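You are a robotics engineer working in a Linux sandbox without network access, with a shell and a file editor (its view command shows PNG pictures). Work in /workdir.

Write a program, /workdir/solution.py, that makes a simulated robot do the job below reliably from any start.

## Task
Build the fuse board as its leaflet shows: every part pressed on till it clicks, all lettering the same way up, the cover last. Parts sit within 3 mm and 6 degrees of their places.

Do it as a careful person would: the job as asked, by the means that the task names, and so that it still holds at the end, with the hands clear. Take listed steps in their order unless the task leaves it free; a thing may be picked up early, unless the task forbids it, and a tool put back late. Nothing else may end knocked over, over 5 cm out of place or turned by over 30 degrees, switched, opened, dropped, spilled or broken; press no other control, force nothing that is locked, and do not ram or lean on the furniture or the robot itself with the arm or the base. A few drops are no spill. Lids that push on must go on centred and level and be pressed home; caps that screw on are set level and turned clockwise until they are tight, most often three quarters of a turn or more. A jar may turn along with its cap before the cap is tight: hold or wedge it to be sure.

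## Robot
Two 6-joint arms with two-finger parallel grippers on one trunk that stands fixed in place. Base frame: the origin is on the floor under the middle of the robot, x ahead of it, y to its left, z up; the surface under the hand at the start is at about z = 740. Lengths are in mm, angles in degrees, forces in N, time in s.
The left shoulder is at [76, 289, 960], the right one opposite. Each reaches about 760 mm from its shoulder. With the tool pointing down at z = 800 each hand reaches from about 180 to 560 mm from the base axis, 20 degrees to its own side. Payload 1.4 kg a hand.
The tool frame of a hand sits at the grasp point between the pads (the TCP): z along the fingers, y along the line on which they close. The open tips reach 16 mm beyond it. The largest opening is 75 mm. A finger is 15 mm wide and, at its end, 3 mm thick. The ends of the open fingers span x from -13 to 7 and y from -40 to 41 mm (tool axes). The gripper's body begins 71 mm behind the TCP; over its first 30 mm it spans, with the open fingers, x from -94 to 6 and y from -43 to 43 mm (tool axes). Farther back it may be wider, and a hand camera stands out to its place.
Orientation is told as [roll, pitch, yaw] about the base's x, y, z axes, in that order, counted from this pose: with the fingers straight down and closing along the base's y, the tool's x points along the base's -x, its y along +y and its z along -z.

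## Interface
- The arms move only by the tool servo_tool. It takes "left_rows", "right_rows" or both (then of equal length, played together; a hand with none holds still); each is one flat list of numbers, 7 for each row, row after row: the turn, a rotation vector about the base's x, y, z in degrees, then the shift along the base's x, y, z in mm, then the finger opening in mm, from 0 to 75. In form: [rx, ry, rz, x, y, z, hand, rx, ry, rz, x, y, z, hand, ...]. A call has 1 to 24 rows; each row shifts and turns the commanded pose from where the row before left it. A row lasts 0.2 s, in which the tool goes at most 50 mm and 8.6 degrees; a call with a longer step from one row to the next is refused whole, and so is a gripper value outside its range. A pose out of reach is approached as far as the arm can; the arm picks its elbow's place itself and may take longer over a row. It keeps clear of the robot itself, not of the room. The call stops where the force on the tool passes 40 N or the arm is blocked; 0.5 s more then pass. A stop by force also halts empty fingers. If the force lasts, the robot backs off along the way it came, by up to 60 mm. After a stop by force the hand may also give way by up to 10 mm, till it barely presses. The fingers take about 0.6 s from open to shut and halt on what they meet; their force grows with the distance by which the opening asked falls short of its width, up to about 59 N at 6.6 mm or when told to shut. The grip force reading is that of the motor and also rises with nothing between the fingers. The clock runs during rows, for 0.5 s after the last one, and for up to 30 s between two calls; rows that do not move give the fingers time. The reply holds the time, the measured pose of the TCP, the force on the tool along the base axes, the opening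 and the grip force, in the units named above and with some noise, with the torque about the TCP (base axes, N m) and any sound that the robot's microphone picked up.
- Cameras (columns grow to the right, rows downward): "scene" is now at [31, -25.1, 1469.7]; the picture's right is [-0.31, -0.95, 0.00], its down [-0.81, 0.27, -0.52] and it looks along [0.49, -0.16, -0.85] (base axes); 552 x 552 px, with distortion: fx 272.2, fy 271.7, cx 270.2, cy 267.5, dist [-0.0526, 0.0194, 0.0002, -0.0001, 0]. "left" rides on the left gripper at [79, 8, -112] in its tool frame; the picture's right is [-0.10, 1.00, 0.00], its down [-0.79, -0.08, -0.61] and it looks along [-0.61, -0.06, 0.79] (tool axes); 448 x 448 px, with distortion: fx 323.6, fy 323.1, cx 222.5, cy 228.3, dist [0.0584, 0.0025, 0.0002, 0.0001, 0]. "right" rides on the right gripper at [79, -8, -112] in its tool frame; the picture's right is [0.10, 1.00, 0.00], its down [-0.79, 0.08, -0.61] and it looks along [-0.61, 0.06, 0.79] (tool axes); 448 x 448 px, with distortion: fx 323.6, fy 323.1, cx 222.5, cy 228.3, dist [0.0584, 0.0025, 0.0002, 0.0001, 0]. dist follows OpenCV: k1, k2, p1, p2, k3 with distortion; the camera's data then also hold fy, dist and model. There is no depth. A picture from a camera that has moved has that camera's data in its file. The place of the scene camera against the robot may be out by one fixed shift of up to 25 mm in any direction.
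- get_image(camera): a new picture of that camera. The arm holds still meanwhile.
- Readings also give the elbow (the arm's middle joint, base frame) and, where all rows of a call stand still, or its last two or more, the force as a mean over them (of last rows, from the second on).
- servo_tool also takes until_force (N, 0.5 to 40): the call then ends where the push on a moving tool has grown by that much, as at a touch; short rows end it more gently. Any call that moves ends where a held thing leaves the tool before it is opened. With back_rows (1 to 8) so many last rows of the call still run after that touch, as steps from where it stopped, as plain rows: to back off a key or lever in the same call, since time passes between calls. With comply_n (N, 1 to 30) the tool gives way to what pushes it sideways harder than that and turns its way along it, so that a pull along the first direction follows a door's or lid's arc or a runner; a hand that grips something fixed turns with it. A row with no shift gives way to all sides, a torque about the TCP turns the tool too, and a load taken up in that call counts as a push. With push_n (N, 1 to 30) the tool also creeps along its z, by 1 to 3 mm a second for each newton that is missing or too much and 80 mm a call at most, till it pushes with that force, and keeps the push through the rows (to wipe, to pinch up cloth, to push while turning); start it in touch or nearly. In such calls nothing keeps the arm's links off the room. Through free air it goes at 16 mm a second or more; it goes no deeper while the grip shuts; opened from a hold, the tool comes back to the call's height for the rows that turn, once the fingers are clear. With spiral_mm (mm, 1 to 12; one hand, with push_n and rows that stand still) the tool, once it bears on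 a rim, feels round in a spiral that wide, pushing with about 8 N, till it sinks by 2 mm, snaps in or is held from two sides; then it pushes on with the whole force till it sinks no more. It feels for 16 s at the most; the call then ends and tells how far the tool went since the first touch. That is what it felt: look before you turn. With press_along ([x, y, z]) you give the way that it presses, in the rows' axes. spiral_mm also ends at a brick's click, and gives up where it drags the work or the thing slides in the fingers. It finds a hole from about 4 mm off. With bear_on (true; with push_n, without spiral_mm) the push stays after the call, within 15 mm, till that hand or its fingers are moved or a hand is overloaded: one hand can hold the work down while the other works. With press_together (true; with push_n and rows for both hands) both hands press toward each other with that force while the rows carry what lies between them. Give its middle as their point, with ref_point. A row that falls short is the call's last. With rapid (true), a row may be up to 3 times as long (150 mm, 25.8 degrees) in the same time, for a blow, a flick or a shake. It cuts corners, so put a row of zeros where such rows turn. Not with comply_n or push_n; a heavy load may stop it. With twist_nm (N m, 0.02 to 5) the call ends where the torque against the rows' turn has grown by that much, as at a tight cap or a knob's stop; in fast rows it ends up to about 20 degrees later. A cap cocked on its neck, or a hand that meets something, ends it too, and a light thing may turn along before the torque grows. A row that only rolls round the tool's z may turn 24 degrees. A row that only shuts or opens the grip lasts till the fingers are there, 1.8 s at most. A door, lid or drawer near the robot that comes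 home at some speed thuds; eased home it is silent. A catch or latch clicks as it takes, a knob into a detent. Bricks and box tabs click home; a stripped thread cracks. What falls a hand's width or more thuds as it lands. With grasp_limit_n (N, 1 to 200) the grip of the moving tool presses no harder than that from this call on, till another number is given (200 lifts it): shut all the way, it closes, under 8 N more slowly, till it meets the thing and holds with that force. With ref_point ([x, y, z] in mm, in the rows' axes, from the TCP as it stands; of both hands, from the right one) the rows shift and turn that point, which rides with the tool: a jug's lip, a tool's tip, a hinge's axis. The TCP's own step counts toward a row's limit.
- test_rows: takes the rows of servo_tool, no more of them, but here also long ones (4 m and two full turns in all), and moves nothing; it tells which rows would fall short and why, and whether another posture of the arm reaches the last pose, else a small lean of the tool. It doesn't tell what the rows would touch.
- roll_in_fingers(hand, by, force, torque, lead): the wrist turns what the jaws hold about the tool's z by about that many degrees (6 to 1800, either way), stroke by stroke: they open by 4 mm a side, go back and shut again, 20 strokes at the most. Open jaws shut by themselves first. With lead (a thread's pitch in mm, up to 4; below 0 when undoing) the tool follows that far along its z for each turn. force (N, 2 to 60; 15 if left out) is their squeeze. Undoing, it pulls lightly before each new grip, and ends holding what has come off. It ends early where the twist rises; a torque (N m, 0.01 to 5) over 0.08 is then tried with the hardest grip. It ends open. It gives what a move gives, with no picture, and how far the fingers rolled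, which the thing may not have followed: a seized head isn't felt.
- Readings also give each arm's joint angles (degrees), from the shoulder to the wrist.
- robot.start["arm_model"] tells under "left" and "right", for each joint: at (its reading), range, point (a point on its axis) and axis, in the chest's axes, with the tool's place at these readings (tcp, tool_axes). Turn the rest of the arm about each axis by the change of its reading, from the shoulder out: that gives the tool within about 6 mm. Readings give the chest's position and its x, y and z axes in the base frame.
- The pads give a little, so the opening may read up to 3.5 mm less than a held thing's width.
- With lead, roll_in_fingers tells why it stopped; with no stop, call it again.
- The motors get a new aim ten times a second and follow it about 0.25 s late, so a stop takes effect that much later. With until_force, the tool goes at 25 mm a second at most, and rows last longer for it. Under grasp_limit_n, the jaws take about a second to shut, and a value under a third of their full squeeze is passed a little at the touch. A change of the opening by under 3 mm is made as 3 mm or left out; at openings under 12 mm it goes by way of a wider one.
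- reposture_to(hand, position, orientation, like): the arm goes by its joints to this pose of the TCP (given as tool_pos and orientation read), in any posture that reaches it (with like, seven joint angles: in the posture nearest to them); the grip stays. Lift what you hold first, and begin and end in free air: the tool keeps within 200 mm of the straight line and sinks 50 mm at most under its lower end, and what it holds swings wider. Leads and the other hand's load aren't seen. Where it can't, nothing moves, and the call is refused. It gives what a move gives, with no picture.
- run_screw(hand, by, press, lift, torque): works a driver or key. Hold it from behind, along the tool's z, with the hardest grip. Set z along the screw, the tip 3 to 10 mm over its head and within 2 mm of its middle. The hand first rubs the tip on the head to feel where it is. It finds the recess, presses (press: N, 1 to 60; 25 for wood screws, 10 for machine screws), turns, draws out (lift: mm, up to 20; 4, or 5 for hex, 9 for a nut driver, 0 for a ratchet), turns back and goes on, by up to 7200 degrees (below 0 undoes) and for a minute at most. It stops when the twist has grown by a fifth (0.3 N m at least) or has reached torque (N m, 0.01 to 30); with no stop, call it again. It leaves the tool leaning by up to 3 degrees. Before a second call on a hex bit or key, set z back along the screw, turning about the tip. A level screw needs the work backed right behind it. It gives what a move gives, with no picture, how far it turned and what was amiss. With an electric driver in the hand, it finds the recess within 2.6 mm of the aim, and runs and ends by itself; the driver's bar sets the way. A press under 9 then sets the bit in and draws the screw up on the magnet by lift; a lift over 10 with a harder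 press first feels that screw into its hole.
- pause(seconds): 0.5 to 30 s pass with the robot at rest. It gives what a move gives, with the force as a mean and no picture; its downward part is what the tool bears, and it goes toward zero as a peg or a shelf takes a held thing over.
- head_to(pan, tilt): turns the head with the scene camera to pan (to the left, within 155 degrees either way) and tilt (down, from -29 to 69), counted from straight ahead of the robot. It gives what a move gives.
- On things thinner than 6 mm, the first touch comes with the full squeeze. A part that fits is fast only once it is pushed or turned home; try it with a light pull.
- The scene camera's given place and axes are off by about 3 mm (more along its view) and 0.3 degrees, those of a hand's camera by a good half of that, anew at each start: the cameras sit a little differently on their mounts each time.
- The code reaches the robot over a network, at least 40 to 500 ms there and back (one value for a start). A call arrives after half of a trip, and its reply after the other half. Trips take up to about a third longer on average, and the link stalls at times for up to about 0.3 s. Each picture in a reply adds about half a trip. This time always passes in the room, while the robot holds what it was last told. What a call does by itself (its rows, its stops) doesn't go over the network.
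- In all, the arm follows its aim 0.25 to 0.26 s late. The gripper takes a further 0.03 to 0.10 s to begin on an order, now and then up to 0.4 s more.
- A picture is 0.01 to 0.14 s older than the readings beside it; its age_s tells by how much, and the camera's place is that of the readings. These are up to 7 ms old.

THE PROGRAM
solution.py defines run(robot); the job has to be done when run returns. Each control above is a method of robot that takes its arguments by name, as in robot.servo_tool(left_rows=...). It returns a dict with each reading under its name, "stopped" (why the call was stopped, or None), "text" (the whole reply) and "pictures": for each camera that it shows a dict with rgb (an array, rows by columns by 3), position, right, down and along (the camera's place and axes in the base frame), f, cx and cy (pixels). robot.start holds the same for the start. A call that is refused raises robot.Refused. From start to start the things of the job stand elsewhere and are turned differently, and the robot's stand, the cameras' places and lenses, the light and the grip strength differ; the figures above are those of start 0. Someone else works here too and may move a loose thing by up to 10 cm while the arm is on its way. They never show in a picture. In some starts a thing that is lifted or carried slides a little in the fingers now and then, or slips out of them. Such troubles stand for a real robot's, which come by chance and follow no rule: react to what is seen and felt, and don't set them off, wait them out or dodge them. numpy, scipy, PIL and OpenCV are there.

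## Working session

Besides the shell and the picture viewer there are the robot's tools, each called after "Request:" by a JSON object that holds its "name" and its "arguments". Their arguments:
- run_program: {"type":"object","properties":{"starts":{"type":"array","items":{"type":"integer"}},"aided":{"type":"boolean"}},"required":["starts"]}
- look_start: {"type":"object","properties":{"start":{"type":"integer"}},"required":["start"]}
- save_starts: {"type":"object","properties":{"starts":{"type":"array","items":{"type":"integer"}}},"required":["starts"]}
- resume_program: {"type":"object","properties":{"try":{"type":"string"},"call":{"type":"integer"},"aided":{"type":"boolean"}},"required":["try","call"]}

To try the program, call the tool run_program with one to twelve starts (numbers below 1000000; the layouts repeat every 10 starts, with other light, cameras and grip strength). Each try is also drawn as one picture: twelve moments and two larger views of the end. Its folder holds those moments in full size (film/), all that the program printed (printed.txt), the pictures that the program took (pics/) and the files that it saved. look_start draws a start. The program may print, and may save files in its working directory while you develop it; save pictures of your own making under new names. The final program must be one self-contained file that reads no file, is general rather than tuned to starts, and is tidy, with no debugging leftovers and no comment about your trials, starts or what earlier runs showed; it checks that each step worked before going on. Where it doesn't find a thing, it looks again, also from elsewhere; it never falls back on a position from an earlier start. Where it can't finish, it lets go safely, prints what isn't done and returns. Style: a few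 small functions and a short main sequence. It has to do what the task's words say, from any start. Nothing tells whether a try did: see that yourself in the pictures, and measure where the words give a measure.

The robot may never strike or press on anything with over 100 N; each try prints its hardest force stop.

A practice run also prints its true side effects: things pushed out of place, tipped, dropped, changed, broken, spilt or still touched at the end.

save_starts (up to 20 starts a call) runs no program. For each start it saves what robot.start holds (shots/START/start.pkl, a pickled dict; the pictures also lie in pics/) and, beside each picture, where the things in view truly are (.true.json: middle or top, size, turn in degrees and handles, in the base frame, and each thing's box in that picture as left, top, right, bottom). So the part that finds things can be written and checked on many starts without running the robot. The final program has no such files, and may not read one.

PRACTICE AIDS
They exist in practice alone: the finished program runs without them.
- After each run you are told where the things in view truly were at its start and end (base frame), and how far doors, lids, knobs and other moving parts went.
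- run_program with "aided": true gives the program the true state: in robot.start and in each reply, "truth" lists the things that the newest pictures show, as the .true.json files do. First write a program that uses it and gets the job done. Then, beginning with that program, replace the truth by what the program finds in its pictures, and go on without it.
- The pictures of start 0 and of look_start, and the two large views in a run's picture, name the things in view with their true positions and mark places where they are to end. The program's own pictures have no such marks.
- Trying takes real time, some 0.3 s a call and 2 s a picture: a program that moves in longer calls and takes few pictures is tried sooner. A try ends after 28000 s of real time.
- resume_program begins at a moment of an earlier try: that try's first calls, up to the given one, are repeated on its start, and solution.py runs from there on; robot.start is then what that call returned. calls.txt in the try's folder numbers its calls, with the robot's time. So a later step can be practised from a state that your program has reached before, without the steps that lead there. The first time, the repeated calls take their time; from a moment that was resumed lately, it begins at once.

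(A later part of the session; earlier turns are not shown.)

```bash
cd /workdir; ls -la . src lib runs; cat src/a_geom.py
```

```text
.:
total 2564
drwxr-xr-x  8 agent agent    4096 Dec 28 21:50 .
drwxr-xr-x 22 root  root     4096 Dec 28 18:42 ..
-rw-r--r--  1 agent agent     783 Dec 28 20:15 crop.py
-rw-r--r--  1 agent agent    1690 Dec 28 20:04 kin0.py
drwxr-xr-x  3 agent agent    4096 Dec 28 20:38 lib
-rw-r--r--  1 agent agent 1872924 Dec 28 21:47 m.png
-rw-r--r--  1 agent agent  681206 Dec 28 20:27 m2.png
-rw-r--r--  1 agent agent     655 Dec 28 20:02 mont.py
drwxr-xr-x  2 agent agent    4096 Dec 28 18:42 pics
drwxr-xr-x 17 agent agent    4096 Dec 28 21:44 runs
drwxr-xr-x 22 agent agent    4096 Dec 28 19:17 shots
-rw-r--r--  1 agent agent    1438 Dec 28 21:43 solution.py
drwxr-xr-x  2 agent agent    4096 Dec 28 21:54 src
drwxr-xr-x  3 agent agent    4096 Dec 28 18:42 start0
-rw-r--r--  1 agent agent     710 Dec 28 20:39 state.pkl
-rw-r--r--  1 agent agent     670 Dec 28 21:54 t.py
-rw-r--r--  1 agent agent     696 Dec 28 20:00 tools_list.py
-rw-r--r--  1 agent agent    2827 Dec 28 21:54 tplan.py

lib:
total 48
drwxr-xr-x 3 agent agent  4096 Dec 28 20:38 .
drwxr-xr-x 8 agent agent  4096 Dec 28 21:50 ..
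drwxr-xr-x 2 agent agent  4096 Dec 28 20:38 __pycache__
-rw-r--r-- 1 agent agent  1898 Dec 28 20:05 arm0.py
-rw-r--r-- 1 agent agent  3144 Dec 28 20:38 arm1.py
-rw-r--r-- 1 agent agent  1745 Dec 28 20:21 calib.py
-rw-r--r-- 1 agent agent  1784 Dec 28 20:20 dbg.py
-rw-r--r-- 1 agent agent  1080 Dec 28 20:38 exp.py
-rw-r--r-- 1 agent agent  2074 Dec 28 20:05 kin.py
-rw-r--r-- 1 agent agent 11923 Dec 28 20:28 vis.py

runs:
total 68
drwxr-xr-x 17 agent agent 4096 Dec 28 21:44 .
drwxr-xr-x  8 agent agent 4096 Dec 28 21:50 ..
drwxr-xr-x  3 agent agent 4096 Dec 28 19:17 002_start1
drwxr-xr-x  4 agent agent 4096 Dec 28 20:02 003_start0
drwxr-xr-x  4 agent agent 4096 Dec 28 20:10 004_start0
drwxr-xr-x  4 agent agent 4096 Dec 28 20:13 005_start4
drwxr-xr-x  4 agent agent 4096 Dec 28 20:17 006_start0
drwxr-xr-x  4 agent agent 4096 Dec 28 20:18 007_start4
drwxr-xr-x  4 agent agent 4096 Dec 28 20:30 008_start12
drwxr-xr-x  4 agent agent 4096 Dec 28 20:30 008_start4
drwxr-xr-x  4 agent agent 4096 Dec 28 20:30 008_start7
drwxr-xr-x  4 agent agent 4096 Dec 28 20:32 009_start4
drwxr-xr-x  4 agent agent 4096 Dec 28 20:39 010_start4
drwxr-xr-x  4 agent agent 4096 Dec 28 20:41 011_start4
drwxr-xr-x  4 agent agent 4096 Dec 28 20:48 012_start4
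drwxr-xr-x  4 agent agent 4096 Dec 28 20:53 013_start4
drwxr-xr-x  4 agent agent 4096 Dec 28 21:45 014_start4

src:
total 32
drwxr-xr-x 2 agent agent 4096 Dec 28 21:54 .
drwxr-xr-x 8 agent agent 4096 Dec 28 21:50 ..
-rw-r--r-- 1 agent agent 3966 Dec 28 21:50 a_geom.py
-rw-r--r-- 1 agent agent 9660 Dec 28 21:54 b_model.py
-rw-r--r-- 1 agent agent 6031 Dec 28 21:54 d_plan.py
"""Builds the fuse board.

The head camera finds the things on the table. A planner chooses grasps and, where a part lies on its
side or too far off, places to put it down on the way. Each grasp and each fit is steered by matching
a model of the thing to the hand camera's picture. A part is hooked into its place and pressed till it clicks.
"""
import itertools

import cv2
import numpy as np
from numpy.linalg import inv, norm
from scipy.spatial.transform import Rotation

TABLE = 740.0


class Trouble(Exception):
    """A step did not work; look again and try anew."""


# ---------------------------------------------------------------- poses (4 x 4, mm and degrees)

def rot(*vector):
    return Rotation.from_rotvec(vector, degrees=True).as_matrix()


def rotvec(R):
    return Rotation.from_matrix(R).as_rotvec(degrees=True)


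def pose(place=(0, 0, 0), R=np.eye(3)):
    T = np.eye(4)
    T[:3, :3], T[:3, 3] = R, place
    return T


def apply(T, points):
    return points @ np.swapaxes(T[..., :3, :3], -1, -2) + (T[:3, 3] if T.ndim == 2 else T[..., None, :3, 3])


def unit(v):
    return v / np.maximum(norm(v, axis=-1, keepdims=True), 1e-9)


def raised(T, height):
    return pose((0, 0, height)) @ T


def backed(tool, way):
    return tool @ pose((0, 0, -way))


def nudged(T, change, about):
    """T shifted by change[:3] and turned by change[3:] about a point."""
    R = rot(*change[3:])
    return pose(about - R @ about + change[:3], R) @ T


def apart(A, B):
    return norm(B[:3, 3] - A[:3, 3]), norm(rotvec(B[:3, :3] @ A[:3, :3].T))


def between(A, B, share):
    turn = rotvec(B[:3, :3] @ A[:3, :3].T)
    return pose(A[:3, 3] + share * (B[:3, 3] - A[:3, 3]), rot(*share * turn) @ A[:3, :3])


# ---------------------------------------------------------------- the arms' kinematics

DOWN = np.diag([-1.0, 1, -1])
SHOULDER = {'left': np.array([60, 300, 960.0]), 'right': np.array([60, -300, 960.0])}
SENSE = {'left': np.array([-1, 1, 1, 1, -1, -1]), 'right': np.ones(6)}
ZERO = np.array([0, 0, 90, 90, 90, 0])
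LOW, HIGH = np.array([-148, -88, 2, -88, 2, -118]), np.array([173, 118, 175, 88, 178, 118])
AXES = np.array([(0, 0, 1), (0, 1, 0), (0, 1, 0), (0, 1, 0), (-1, 0, 0), (0, 0, -1)])
LINKS = [(0, 0, 0), (20, 0, 0), (0, 0, 264), (245, 0, 60), (0, 0, -74), (0, 0, 0)]


def chain(side, q):
    """The frames of the six joints and of the tool."""
    frames = [pose(SHOULDER[side])]
    for link, axis, angle in zip(LINKS, AXES, (q - ZERO) * SENSE[side]):
        frames.append(frames[-1] @ pose(link, rot(*axis * angle)))
    return frames[1:] + [frames[-1] @ pose((-44, 0, -166.3), DOWN)]


def tool_at(side, q):
    return chain(side, q)[-1]


def joints_for(side, T):
    """Joint angles for tool poses; nan where they are out of reach."""
    R = T[..., :3, :3]
    x, y, z = np.moveaxis(T[..., :3, 3] - R @ (44, 0, 166.3) - SHOULDER[side], -1, 0)
    swing = np.arctan2(y, x)
    c, s, M = np.cos(swing)[..., None], np.sin(swing)[..., None], R @ DOWN
    out, across = c * M[..., 0, :] + s * M[..., 1, :], c * M[..., 1, :] - s * M[..., 0, :]
    pitch = np.arctan2(out[..., 2], M[..., 2, 2])
    r, z = np.hypot(x, y) - 20 + 74 * np.sin(pitch), z + 74 * np.cos(pitch)
    upper, fore = 264, np.hypot(245, 60)
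    bend = (r * r + z * z - upper ** 2 - fore ** 2) / (2 * upper * fore)
    bend = np.arccos(np.where(abs(bend) <= 1, bend, np.nan))
    shoulder = np.arctan2(r, z) - np.arctan2(fore * np.sin(bend), upper + fore * np.cos(bend))
    elbow = bend - np.arctan2(245, 60)
    angles = [swing, shoulder, elbow, pitch - shoulder - elbow,
              np.arcsin(np.clip(across[..., 2], -1, 1)), -np.arctan2(across[..., 0], across[..., 1])]
    return ZERO + SENSE[side] * np.degrees(np.stack(angles, -1))


def leeway(q):
    """Degrees left to the nearest joint limit or to the stretched elbow."""
    room = np.minimum(np.minimum(q - LOW, HIGH - q).min(-1), (q[..., 2] - 22) / 2)
    return np.where(np.isnan(room), -99, room)
```

```bash
cd /workdir; cat src/b_model.py
```

```text
from a_geom import *
# ---------------------------------------------------------------- models of the things and of the hand

# log brightness, greenness, warmth
COLOURS = dict(table=(-.5, .1, .02), white=(0, 0, .02), back=(-.7, 0, -.03), rail=(-.55, .05, .15),
               black=(-1.8, 0, 0), grey=(-1, 0, -.03), yellow=(-.7, .4, .8), blue=(-.8, 0, -.45),
               green=(-.9, .5, -.05), red=(-1, -.5, .6), brass=(-.5, .25, .6))
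NAMES, TINTS = list(COLOURS), np.array(list(COLOURS.values()))
CORNERS = np.array(list(itertools.product((0, 1), repeat=3)))


def box(x, y, z, colour, mirror=''):
    """Boxes from three ranges (a number n stands for -n to n), with their mirror images."""
    spans = np.array([(-s, s) if np.isscalar(s) else s for s in (x, y, z)], float)
    signs = itertools.product(*[(1, -1) if a in mirror else (1,) for a in 'xyz'])
    return [(np.sort(spans * np.array(s)[:, None]), colour) for s in signs]


def shifted(boxes, by):
    return [(spans + np.array(by)[:, None], colour) for spans, colour in boxes]


def spread(low, high, step):
    counts = np.maximum(1, np.round((high - low) / step)).astype(int)
    ticks = [a + (b - a) * (np.arange(n) + .5) / n for a, b, n in zip(low, high, counts)]
    return np.stack(np.meshgrid(*ticks), -1).reshape(-1, len(low))


def edge_points(low, high, step):
    """Points on a box's edges: each with the edge's direction and the way out of the box."""
    for along, corner in itertools.product(range(3), CORNERS):
        if corner[along] == 0 and high[along] - low[along] >= 4 and (corner | (high - low > .3)).all():
            way, start = np.eye(3)[along], np.where(corner, high, low)
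            for p in spread(start + way, start + way * (high[along] - low[along] - 1), step):
                yield p, way, (2 * corner - 1) * (1 - way)


class Shape:
    """A thing's form and colours, made of boxes."""

    def __init__(self, boxes, step):
        self.boxes = boxes
        self.low, self.high = np.array([b[0] for b in boxes]).transpose(2, 0, 1)
        self.colour = np.array([NAMES.index(b[1]) for b in boxes])
        self.bounds = np.array([self.low.min(0), self.high.max(0)])
        self.mid = self.bounds.mean(0)
        self.corners = np.where(CORNERS, self.high[:, None], self.low[:, None])
        edges = np.array([e for lo, hi in zip(self.low, self.high) for e in edge_points(lo, hi, step)])
        self.points, self.ways, _ = edges[~self.holds(edges[:, 0], -.3)].transpose(1, 0, 2)

    def holds(self, points, grown=0.0):
        points = points[..., None, :]
        return ((points > self.low - grown) & (points < self.high + grown)).all(-1).any(-1)

    def cast(self, T, rays, shrunk=0.0):
        """Distance, colour and normal where rays from the origin meet the shape at T."""
        eye, ways = inv(T)[:3, 3], rays @ T[:3, :3]
        rate = (1 / np.where(abs(ways) < 1e-9, 1e-9, ways)).T.astype(np.float32)[:, :, None]
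        a, b = ((side - eye).T.astype(np.float32)[:, None] * rate for side in (self.low + shrunk, self.high - shrunk))
        near = np.minimum(a, b)
        far = near.max(0)
        far[(far > np.maximum(a, b).min(0)) | (far < 0)] = np.inf
        ray, first = np.arange(len(rays)), far.argmin(1)
        face = near[:, ray, first].argmax(0)
        return far[ray, first], self.colour[first], T[:3, :3].T[face] * -np.sign(rate[face, ray])

    def resting(self, rest, spots, yaws):
        """Poses with the face that `rest` turns down on the table and the middle over the spots."""
        T = np.tile(np.eye(4), (len(spots), 1, 1))
        T[:, :3, :3] = Rotation.from_rotvec(np.outer(yaws, (0, 0, 1)), degrees=True).as_matrix() @ rest
        T[:, :2, 3] = spots - T[:, :2, :3] @ self.mid
        T[:, 2, 3] = TABLE - (self.corners @ rest[2]).min()
        return T

    def settled(self, T):
        """The resting pose nearest to T."""
        up = np.round(T[2, :3] / abs(T[2, :3]).max() * .51)
        rest = Rotation.align_vectors([(0, 0, 1), (1, 0, 0)], [up, np.roll(up, 1)])[0].as_matrix()
        return self.resting(rest, apply(T, self.mid)[None, :2], [rotvec(T[:3, :3] @ rest.T)[2]])[0]


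def back_boxes():
    holder = (box(31, (7, 9), (3.5, 8.3), 'back', 'y') + box((29, 31), 9, (3.5, 8.3), 'back', 'x'))
    lines = [b for x in (-54, -18, 0, 18, 36, 54, 72) for b in box((x - .5, x + .5), (-63, -46), (3.7, 3.8), 'grey')]
    return (box(109, 81, (0, 3.5), 'back') + box((101.5, 109), 81, (0, 12), 'back', 'x')
            + box(109, (73.6, 81), (0, 12), 'back', 'y') + box((102.6, 105.2), 77.2, (12, 17), 'back', 'x')
            + box(105.2, (74.6, 77.2), (12, 17), 'back', 'y') + box((91, 100), 19.8, (3.5, 24), 'back', 'x')
            + box(91, 12.5, (3.5, 4.4), 'rail') + box(91, (12.5, 17.5), (3.5, 10.8), 'rail', 'y')
            + box(90, (-63, -46), (3.5, 3.7), 'white') + lines
            + shifted(holder, (-44, 59, 0)) + shifted(holder, (44, 59, 0)))


def module_boxes(width, colour):
    x = width / 2
    return (box(x, 41, (5, 44), 'white') + box(x, (18, 41), (0, 5), 'white', 'y') + box(x, 22.5, (44, 66), 'white')
            + box(x - 2.7, (-15.5, -3.6), (66, 69), colour) + box(x - 3, (-17.6, -12.7), (69, 76), colour)
            + box(x - 2, (14.2, 20.2), (66, 66.2), colour))


def bar_boxes(colour):
    return box(28, 6, (0, 20), colour) + box(26, 4, (20, 27), 'brass')


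def cover_boxes():
    return (box(109, (23.2, 81), (44.5, 47), 'white', 'y') + box((90.4, 109), 81, (44.5, 47), 'white', 'x')
            + box(109, (78.5, 81), (0, 47), 'white', 'y') + box((106.5, 109), 81, (0, 47), 'white', 'x')
            + box(29.2, (50.5, 55.6), (47, 63), 'grey', 'y') + box((99.6, 104.6), 21.3, (47, 63), 'grey', 'x'))


def leaflet_boxes():
    return [b for k in range(8) for b in box(210, (-60 + 15 * k, 62), (33 * k, 33 * k + 33), 'white')]


# A finger's sections from tip to root: z, x from, x to, thickness (tool axes).
FINGER = [(17, -6, 6, 3), (11, -10, 6, 4), (5, -14, 7, 5), (-8, -22, 7, 7), (-26, -36, 7, 13), (-46, -52, 7, 21),
          (-66, -66, 7, 30)]
BODY = np.vstack([np.stack(np.meshgrid(*ticks), -1).reshape(-1, 3) for ticks in (
    [(-94, -44, 6), (-45, 0, 45), (-71, -101)], [(-84, -4), (-36, 36), (-140, -190)], [(70, 88), (-18, 18), (-107,)])])


def finger_points(opening):
    """The corners of the fingers' sections: finger, section, corner, xyz."""
    return np.array([[[(x, k * (opening / 2 + y), z) for x in (x0, x1) for y in (0, thick)]
                      for z, x0, x1, thick in FINGER] for k in (-1, 1)], float)


def hand_points(opening):
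    return np.vstack([finger_points(opening).reshape(-1, 3), BODY])


class Grasp:
    """A tool pose in a thing's frame, with the fingertips at `centre`."""

    def __init__(self, shape, hold, angle, flip):
        centre, axis, self.width, self.cost = hold
        self.axis, self.angle = axis, angle
        R = {'x': rot(0, 0, 90), 'y': np.eye(3), 'z': rot(90, 0, 0)}[axis] @ rot(0, angle, 0) @ rot(0, 0, flip) @ DOWN
        way, tips = R[:, 2], apply(pose(centre, R), np.array([(-6, 0, 6), (6, 0, 6)]))
        beyond = (tips - np.where(way > 0, shape.bounds[1] - 2, shape.bounds[0] + 2)) / np.where(abs(way) > .1, way, np.inf)
        self.T = backed(pose(centre, R), 11 + max(0, beyond.max()))
        self.opening = min(75, self.width + 14)
        self.points = apply(self.T, hand_points(self.opening))
        self.clear = not shape.holds(self.points, 1).any()


class Kind:
    """A sort of thing: its shape, the faces it may rest on and the ways to hold it."""

    def __init__(self, name, boxes, step, rests=(), holds=(), turns=360):
        self.name, self.shape, self.turns = name, Shape(boxes, step), turns
        self.rests = [np.eye(3)] + [rot(*r) for r in rests]
        every = [Grasp(self.shape, h, a, f) for h in holds for a in np.arange(-135, 136, 7.5) for f in (0, 180)]
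        self.grasps = [g for g in every if g.clear]


def module(name, width, colour):
    holds = [((0, 0, 57), 'y', 45, 0), ((0, 0, 54), 'x', width, .6), ((0, 33, 22), 'z', 44, 2), ((0, -33, 22), 'z', 44, 2),
             ((0, 28, 32), 'x', width, 1.5), ((0, -28, 32), 'x', width, 1.5)]
    return Kind(name, module_boxes(width, colour), 2, [(0, -90, 0), (0, 90, 0)], holds)


def bar(name, colour):
    return Kind(name, bar_boxes(colour), 1.5, [(90, 0, 0)], [((0, 0, 15), 'x', 56, 0), ((0, 0, 15), 'y', 12, 0),
                                                          ((0, 0, 13.5), 'z', 27.5, 1)])


BACK = Kind('back', back_boxes(), 4, holds=[((0, 0, 10.5), 'y', 35, 0)])
COVER = Kind('cover', cover_boxes(), 4, holds=[((0, y, 56), 'y', 5, 0) for y in (-53, 53)], turns=180)
LEAFLET = Kind('leaflet', leaflet_boxes(), 30)
NEUTRAL, EARTH = bar('blue neutral bar', 'blue'), bar('green earth bar', 'green')
MAIN, FAULT = module('main isolator', 35.6, 'red'), module('fault current breaker', 35.6, 'grey')
B25, B20, B16, B6 = (module(c + ' breaker', 17.6, c) for c in ('yellow', 'blue', 'black', 'green'))

# The leaflet's steps: each part and its place in the back's frame (x along the rail, y toward the holders).
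STEPS = [(NEUTRAL, (-44, 59, 3.5)), (EARTH, (44, 59, 3.5)), (MAIN, (-72, 0, 5.3)), (FAULT, (-36, 0, 5.3)),
         (B25, (-9, 0, 5.3)), (B20, (9, 0, 5.3)), (B16, (27, 0, 5.3)), (B16, (45, 0, 5.3)),
         (B6, (63, 0, 5.3)), (B6, (81, 0, 5.3)), (COVER, (0, 0, 12))]


class Thing:
    """A thing on the table. The back carries the parts that are fast on it in its shape."""

    def __init__(self, kind, T):
        self.kind, self.shape, self.T = kind, kind.shape, T
        self.checked = False

    @property
    def spot(self):
        return apply(self.T, self.shape.mid)[:2]
```

```bash
cd /workdir; cat src/d_plan.py; cat tplan.py
```

```text
from b_model import *
# ---------------------------------------------------------------- planning

CELL, MAP_START, MAP_SIZE = 4.0, np.array([-200.0, -1000.0]), (300, 500)
SIDES = ('right', 'left')
LOOK_FROM = 75
MOVE_COST = 6


def cells(points):
    index = np.clip((points[..., :2] - MAP_START) / CELL + .5, 0, np.array(MAP_SIZE) - 1).astype(int)
    return index[..., 0], index[..., 1]


def disc(radius):
    return cv2.getStructuringElement(cv2.MORPH_ELLIPSE, (2 * int(radius / CELL) + 1,) * 2)


class Ground:
    """How high the things on the table stand, and how much bare table there is around each spot."""

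    def __init__(self, things, bare):
        tops = np.zeros(MAP_SIZE, np.float32)
        for corners in sorted((c for t in things for c in apply(t.T, t.shape.corners)), key=lambda c: c[:, 2].max()):
            outline = cv2.convexHull(np.int32(np.column_stack(cells(corners)[::-1])))
            cv2.fillConvexPoly(tops, outline, float(corners[:, 2].max() - TABLE + 6))
        self.room = cv2.distanceTransform(np.uint8(bare & (tops == 0)), cv2.DIST_L2, 5) * CELL
        self.tops = {margin: cv2.dilate(tops, disc(margin)) + TABLE for margin in (4, 16)}

    def clearance(self, points, margin):
        return (points[..., 2] - self.tops[margin][cells(points)]).min(-1)


def grasp_costs(kind, poses, ground):
    """How awkward each grasp is, by pose, arm and grasp; inf where it can't be done."""
    grasps = np.array([g.T for g in kind.grasps])
    points = np.array([g.points for g in kind.grasps])
    lean = np.degrees(np.arccos(np.clip(-poses[:, 2, :3] @ grasps[:, :3, 2].T, -1, 1)))
    costs = np.full((len(poses), 2, len(grasps)), np.inf)
    p, g = np.nonzero(lean < 61)
    tools = poses[p] @ grasps[g]
    for arm, side in enumerate(SIDES):
        free = np.minimum(leeway(joints_for(side, tools)), leeway(joints_for(side, backed(tools, LOOK_FROM))) + 2)
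        costs[p, arm, g] = np.where(free > 4, (lean[p, g] / 35) ** 2 + np.maximum(0, 1 - free / 20) ** 2 * 5, np.inf)
    p, g = np.nonzero(np.isfinite(costs).any(1))
    for part in np.array_split(np.arange(len(p)), len(p) // 4000 + 1):
        hand = apply(poses[p[part]], points[g[part]])
        hand[:, -len(BODY):, 2] -= 8
        way = (poses[p[part], :3, :3] @ grasps[g[part], :3, 2:3]).transpose(0, 2, 1)
        hand = np.concatenate([hand - k * way for k in (0, 35, LOOK_FROM)], 1)
        cost = np.where(ground.clearance(hand, 4) > 0, 3.0 * (ground.clearance(hand, 16) <= 0), np.inf)
        costs[p[part], :, g[part]] += cost[:, None]
    return costs + [g.cost for g in kind.grasps]


def places(kind, ground, rests, count=1500):
    """Random free places to put a thing down, and a cost for how cramped each is."""
    rng = np.random.default_rng(0)
    low, high = kind.shape.bounds
    outline = np.array([e[0] for e in edge_points(low, high, 20)] + list(np.where(CORNERS, high, low)))
    poses = np.vstack([kind.shape.resting(rest, rng.uniform((220, -560), (560, 200), (20 * count, 2)),
                                          rng.uniform(0, 360, 20 * count)) for rest in rests])
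    poses = rng.permutation(poses[ground.room[cells(poses[:, :3, :3] @ kind.shape.mid + poses[:, :3, 3])] > 20])
    room = ground.room[cells(apply(poses, outline))].min(1)
    return poses[room > 14][:count], np.maximum(0, (40 - room[room > 14][:count]) / 15) ** 2


def fit_cost(kind, grasp, seat):
    """How well a grasp suits pressing the part on: upright, clear of its neighbour, the camera over the board."""
    inward = grasp.T[:2, 0] @ seat[:2] < 0
    if abs(grasp.angle) > 23 or grasp.axis != 'y' and kind not in (NEUTRAL, EARTH) or grasp.axis == 'z':
        return np.inf
    if kind in (B25, B20, B16, B6) and (grasp.points[grasp.points[:, 2] < 72, 0] < -11).any():
        return np.inf
    return (grasp.angle / 12) ** 2 + (grasp.axis == 'x') + (not inward)


def plan(thing, ground, goals, goal_costs):
    """The first move of the cheapest way to a goal: cost, side, grasp, the pose to go to, and whether it is a goal."""
    kind = thing.kind
    spots, cramped = places(kind, ground, kind.rests)
    cramped = cramped + norm(spots[:, :2, 3] - thing.spot, axis=1) / 400 + MOVE_COST
    start, stops = grasp_costs(kind, thing.T[None], ground)[0], grasp_costs(kind, spots, ground)
    ends = goal_costs
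    for _ in range(3):
        onward = (stops + ends.min(0)).min((1, 2)) + cramped
        ends = np.concatenate([goal_costs, stops + onward[:, None, None]])
    end, arm, grasp = np.unravel_index((start + ends).argmin(), ends.shape)
    return ((start + ends).min(), SIDES[arm], kind.grasps[grasp], np.vstack([goals, spots])[end], end < len(goals))


def plan_fit(thing, ground, board, seat):
    kind = thing.kind
    goals = np.array([board.T @ pose(seat, rot(0, 0, turn)) for turn in range(0, 360, kind.turns)])
    costs = grasp_costs(kind, goals, Ground([], np.zeros(MAP_SIZE, bool)))
    return plan(thing, ground, goals, costs + [fit_cost(kind, g, np.array(seat)) for g in kind.grasps])


def unhandy(poses):
    """How badly the back lies for the right arm, which does best with the rail across its reach."""
    out = poses[..., :2, 3] - SHOULDER['right'][:2]
    askew = np.degrees(np.arcsin(np.clip((unit(out) * poses[..., :2, 0]).sum(-1), -1, 1)))
    return ((norm(out, axis=-1) - 410) / 35) ** 2 + (askew / 11) ** 2


def plan_back(board, ground):
    """A move that brings the back to a handier place, or None if it lies well enough."""
    goals, cramped = places(BACK, ground, BACK.rests, 5000)
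    turn = np.degrees(np.arccos(np.clip(goals[:, :2, 0] @ board.T[:2, 0], -1, 1)))
    costs = unhandy(goals) + cramped + norm(goals[:, :2, 3] - board.spot, axis=1) / 50 + turn / 90
    costs = grasp_costs(BACK, goals, ground) + grasp_costs(BACK, board.T[None], ground) + costs[:, None, None]
    if not costs.size or costs.min() + 3 > unhandy(board.T):
        return None
    goal, arm, grasp = np.unravel_index(costs.argmin(), costs.shape)
    return SIDES[arm], BACK.grasps[grasp], goals[goal]
import sys;sys.path.insert(0,'/workdir/src')
import time;t0=time.time()
from d_plan import *
import json,glob,pickle
print('import',time.time()-t0,[len(k.grasps) for k in (BACK,COVER,NEUTRAL,MAIN,B6)])
KIND={'fuse board back':BACK,'fuse board cover':COVER,'blue neutral bar':NEUTRAL,'green earth bar':EARTH,'main isolator':MAIN,'fault current breaker':FAULT,'yellow lever breaker':B25,'blue lever breaker':B20,'black lever breaker':B16,'green lever breaker':B6,'fuse board leaflet':LEAFLET}
def true_pose(k,o):
    rest=np.eye(3);yaw=o['yaw']
    if o['tilt']>60:
        if k in(NEUTRAL,EARTH):rest=rot(90,0,0)
        else:rest=rot(0,-90,0);yaw+=180
    return k.shape.resting(rest,np.array([o['centre'][:2]]),[yaw])[0]
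def layout(s):
    out={}
    for f in glob.glob(f'/workdir/shots/{s%10}/pics/*.true.json')+glob.glob(f'/workdir/shots/{s%10+10}/pics/*.true.json'):
        for o in json.load(open(f))['things']:
            if o['name'] in KIND: out[o['name'],round(o['centre'][0]/8),round(o['centre'][1]/8)]=o
    return [Thing(KIND[o['name']],true_pose(KIND[o['name']],o)) for o in out.values()]
def yaw(T): return np.degrees(np.arctan2(T[1,0],T[0,0]))
if __name__=='__main__':
  for s in map(int,sys.argv[1:]):
    things=layout(s)
    gx,gy=np.meshgrid(*[MAP_START[i]+CELL*np.arange(MAP_SIZE[i]) for i in(0,1)],indexing='ij')
    cover=[t for t in things if t.kind is COVER][0]
    bare=(gx>cover.spot[0]-105)&(gy>-570)&(gy<250)&(gx<800)
    board=[t for t in things if t.kind is BACK][0]
    print('== layout',s,len(things),[ (t.spot.round(),round(yaw(t.T))) for t in things if t.kind is LEAFLET],'unhandy %.1f'%unhandy(board.T))
    t0=time.time();m=plan_back(board,Ground([t for t in things if t is not board],bare))
    if m: print('  back',board.spot,round(yaw(board.T)),'->',m[2][:2,3].round(),round(yaw(m[2])),m[0],m[1].angle,'unhandy %.1f'%unhandy(m[2]),'%.1fs'%(time.time()-t0));board.T=m[2]
    for kind,seat in STEPS:
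        line='';t0=time.time()
        for n in range(5):
            c=[(plan_fit(t,Ground([o for o in things if o is not t],bare),board,seat),t) for t in sorted([t for t in things if t.kind is kind],key=lambda t:norm(t.spot-(60,-300)))[:1]]
            (cost,side,g,T,done),t=min(c,key=lambda o:o[0][0])
            lean=lambda T:np.degrees(np.arccos(-(T@g.T)[2,2].clip(-1,1)))
            if n==0:line='%s %.1f:'%(t.spot.round(),cost)
            line+=' [%s %s%+.0f %.0f/%.0f%s]'%(side[0],g.axis,g.angle,lean(t.T),lean(T),'' if done else ' to %d,%d'%tuple(T[:2,3]))
            t.T=T
            if done or not np.isfinite(cost):break
        things.remove(t);board.shape=Shape(board.shape.boxes+shifted(kind.shape.boxes,seat),30)
        if n>1 or not np.isfinite(cost) or kind in(NEUTRAL,EARTH,MAIN,FAULT) or 'x' in line: print('  %-8s'%kind.name[:8],line,'%.1fs'%(time.time()-t0))
```

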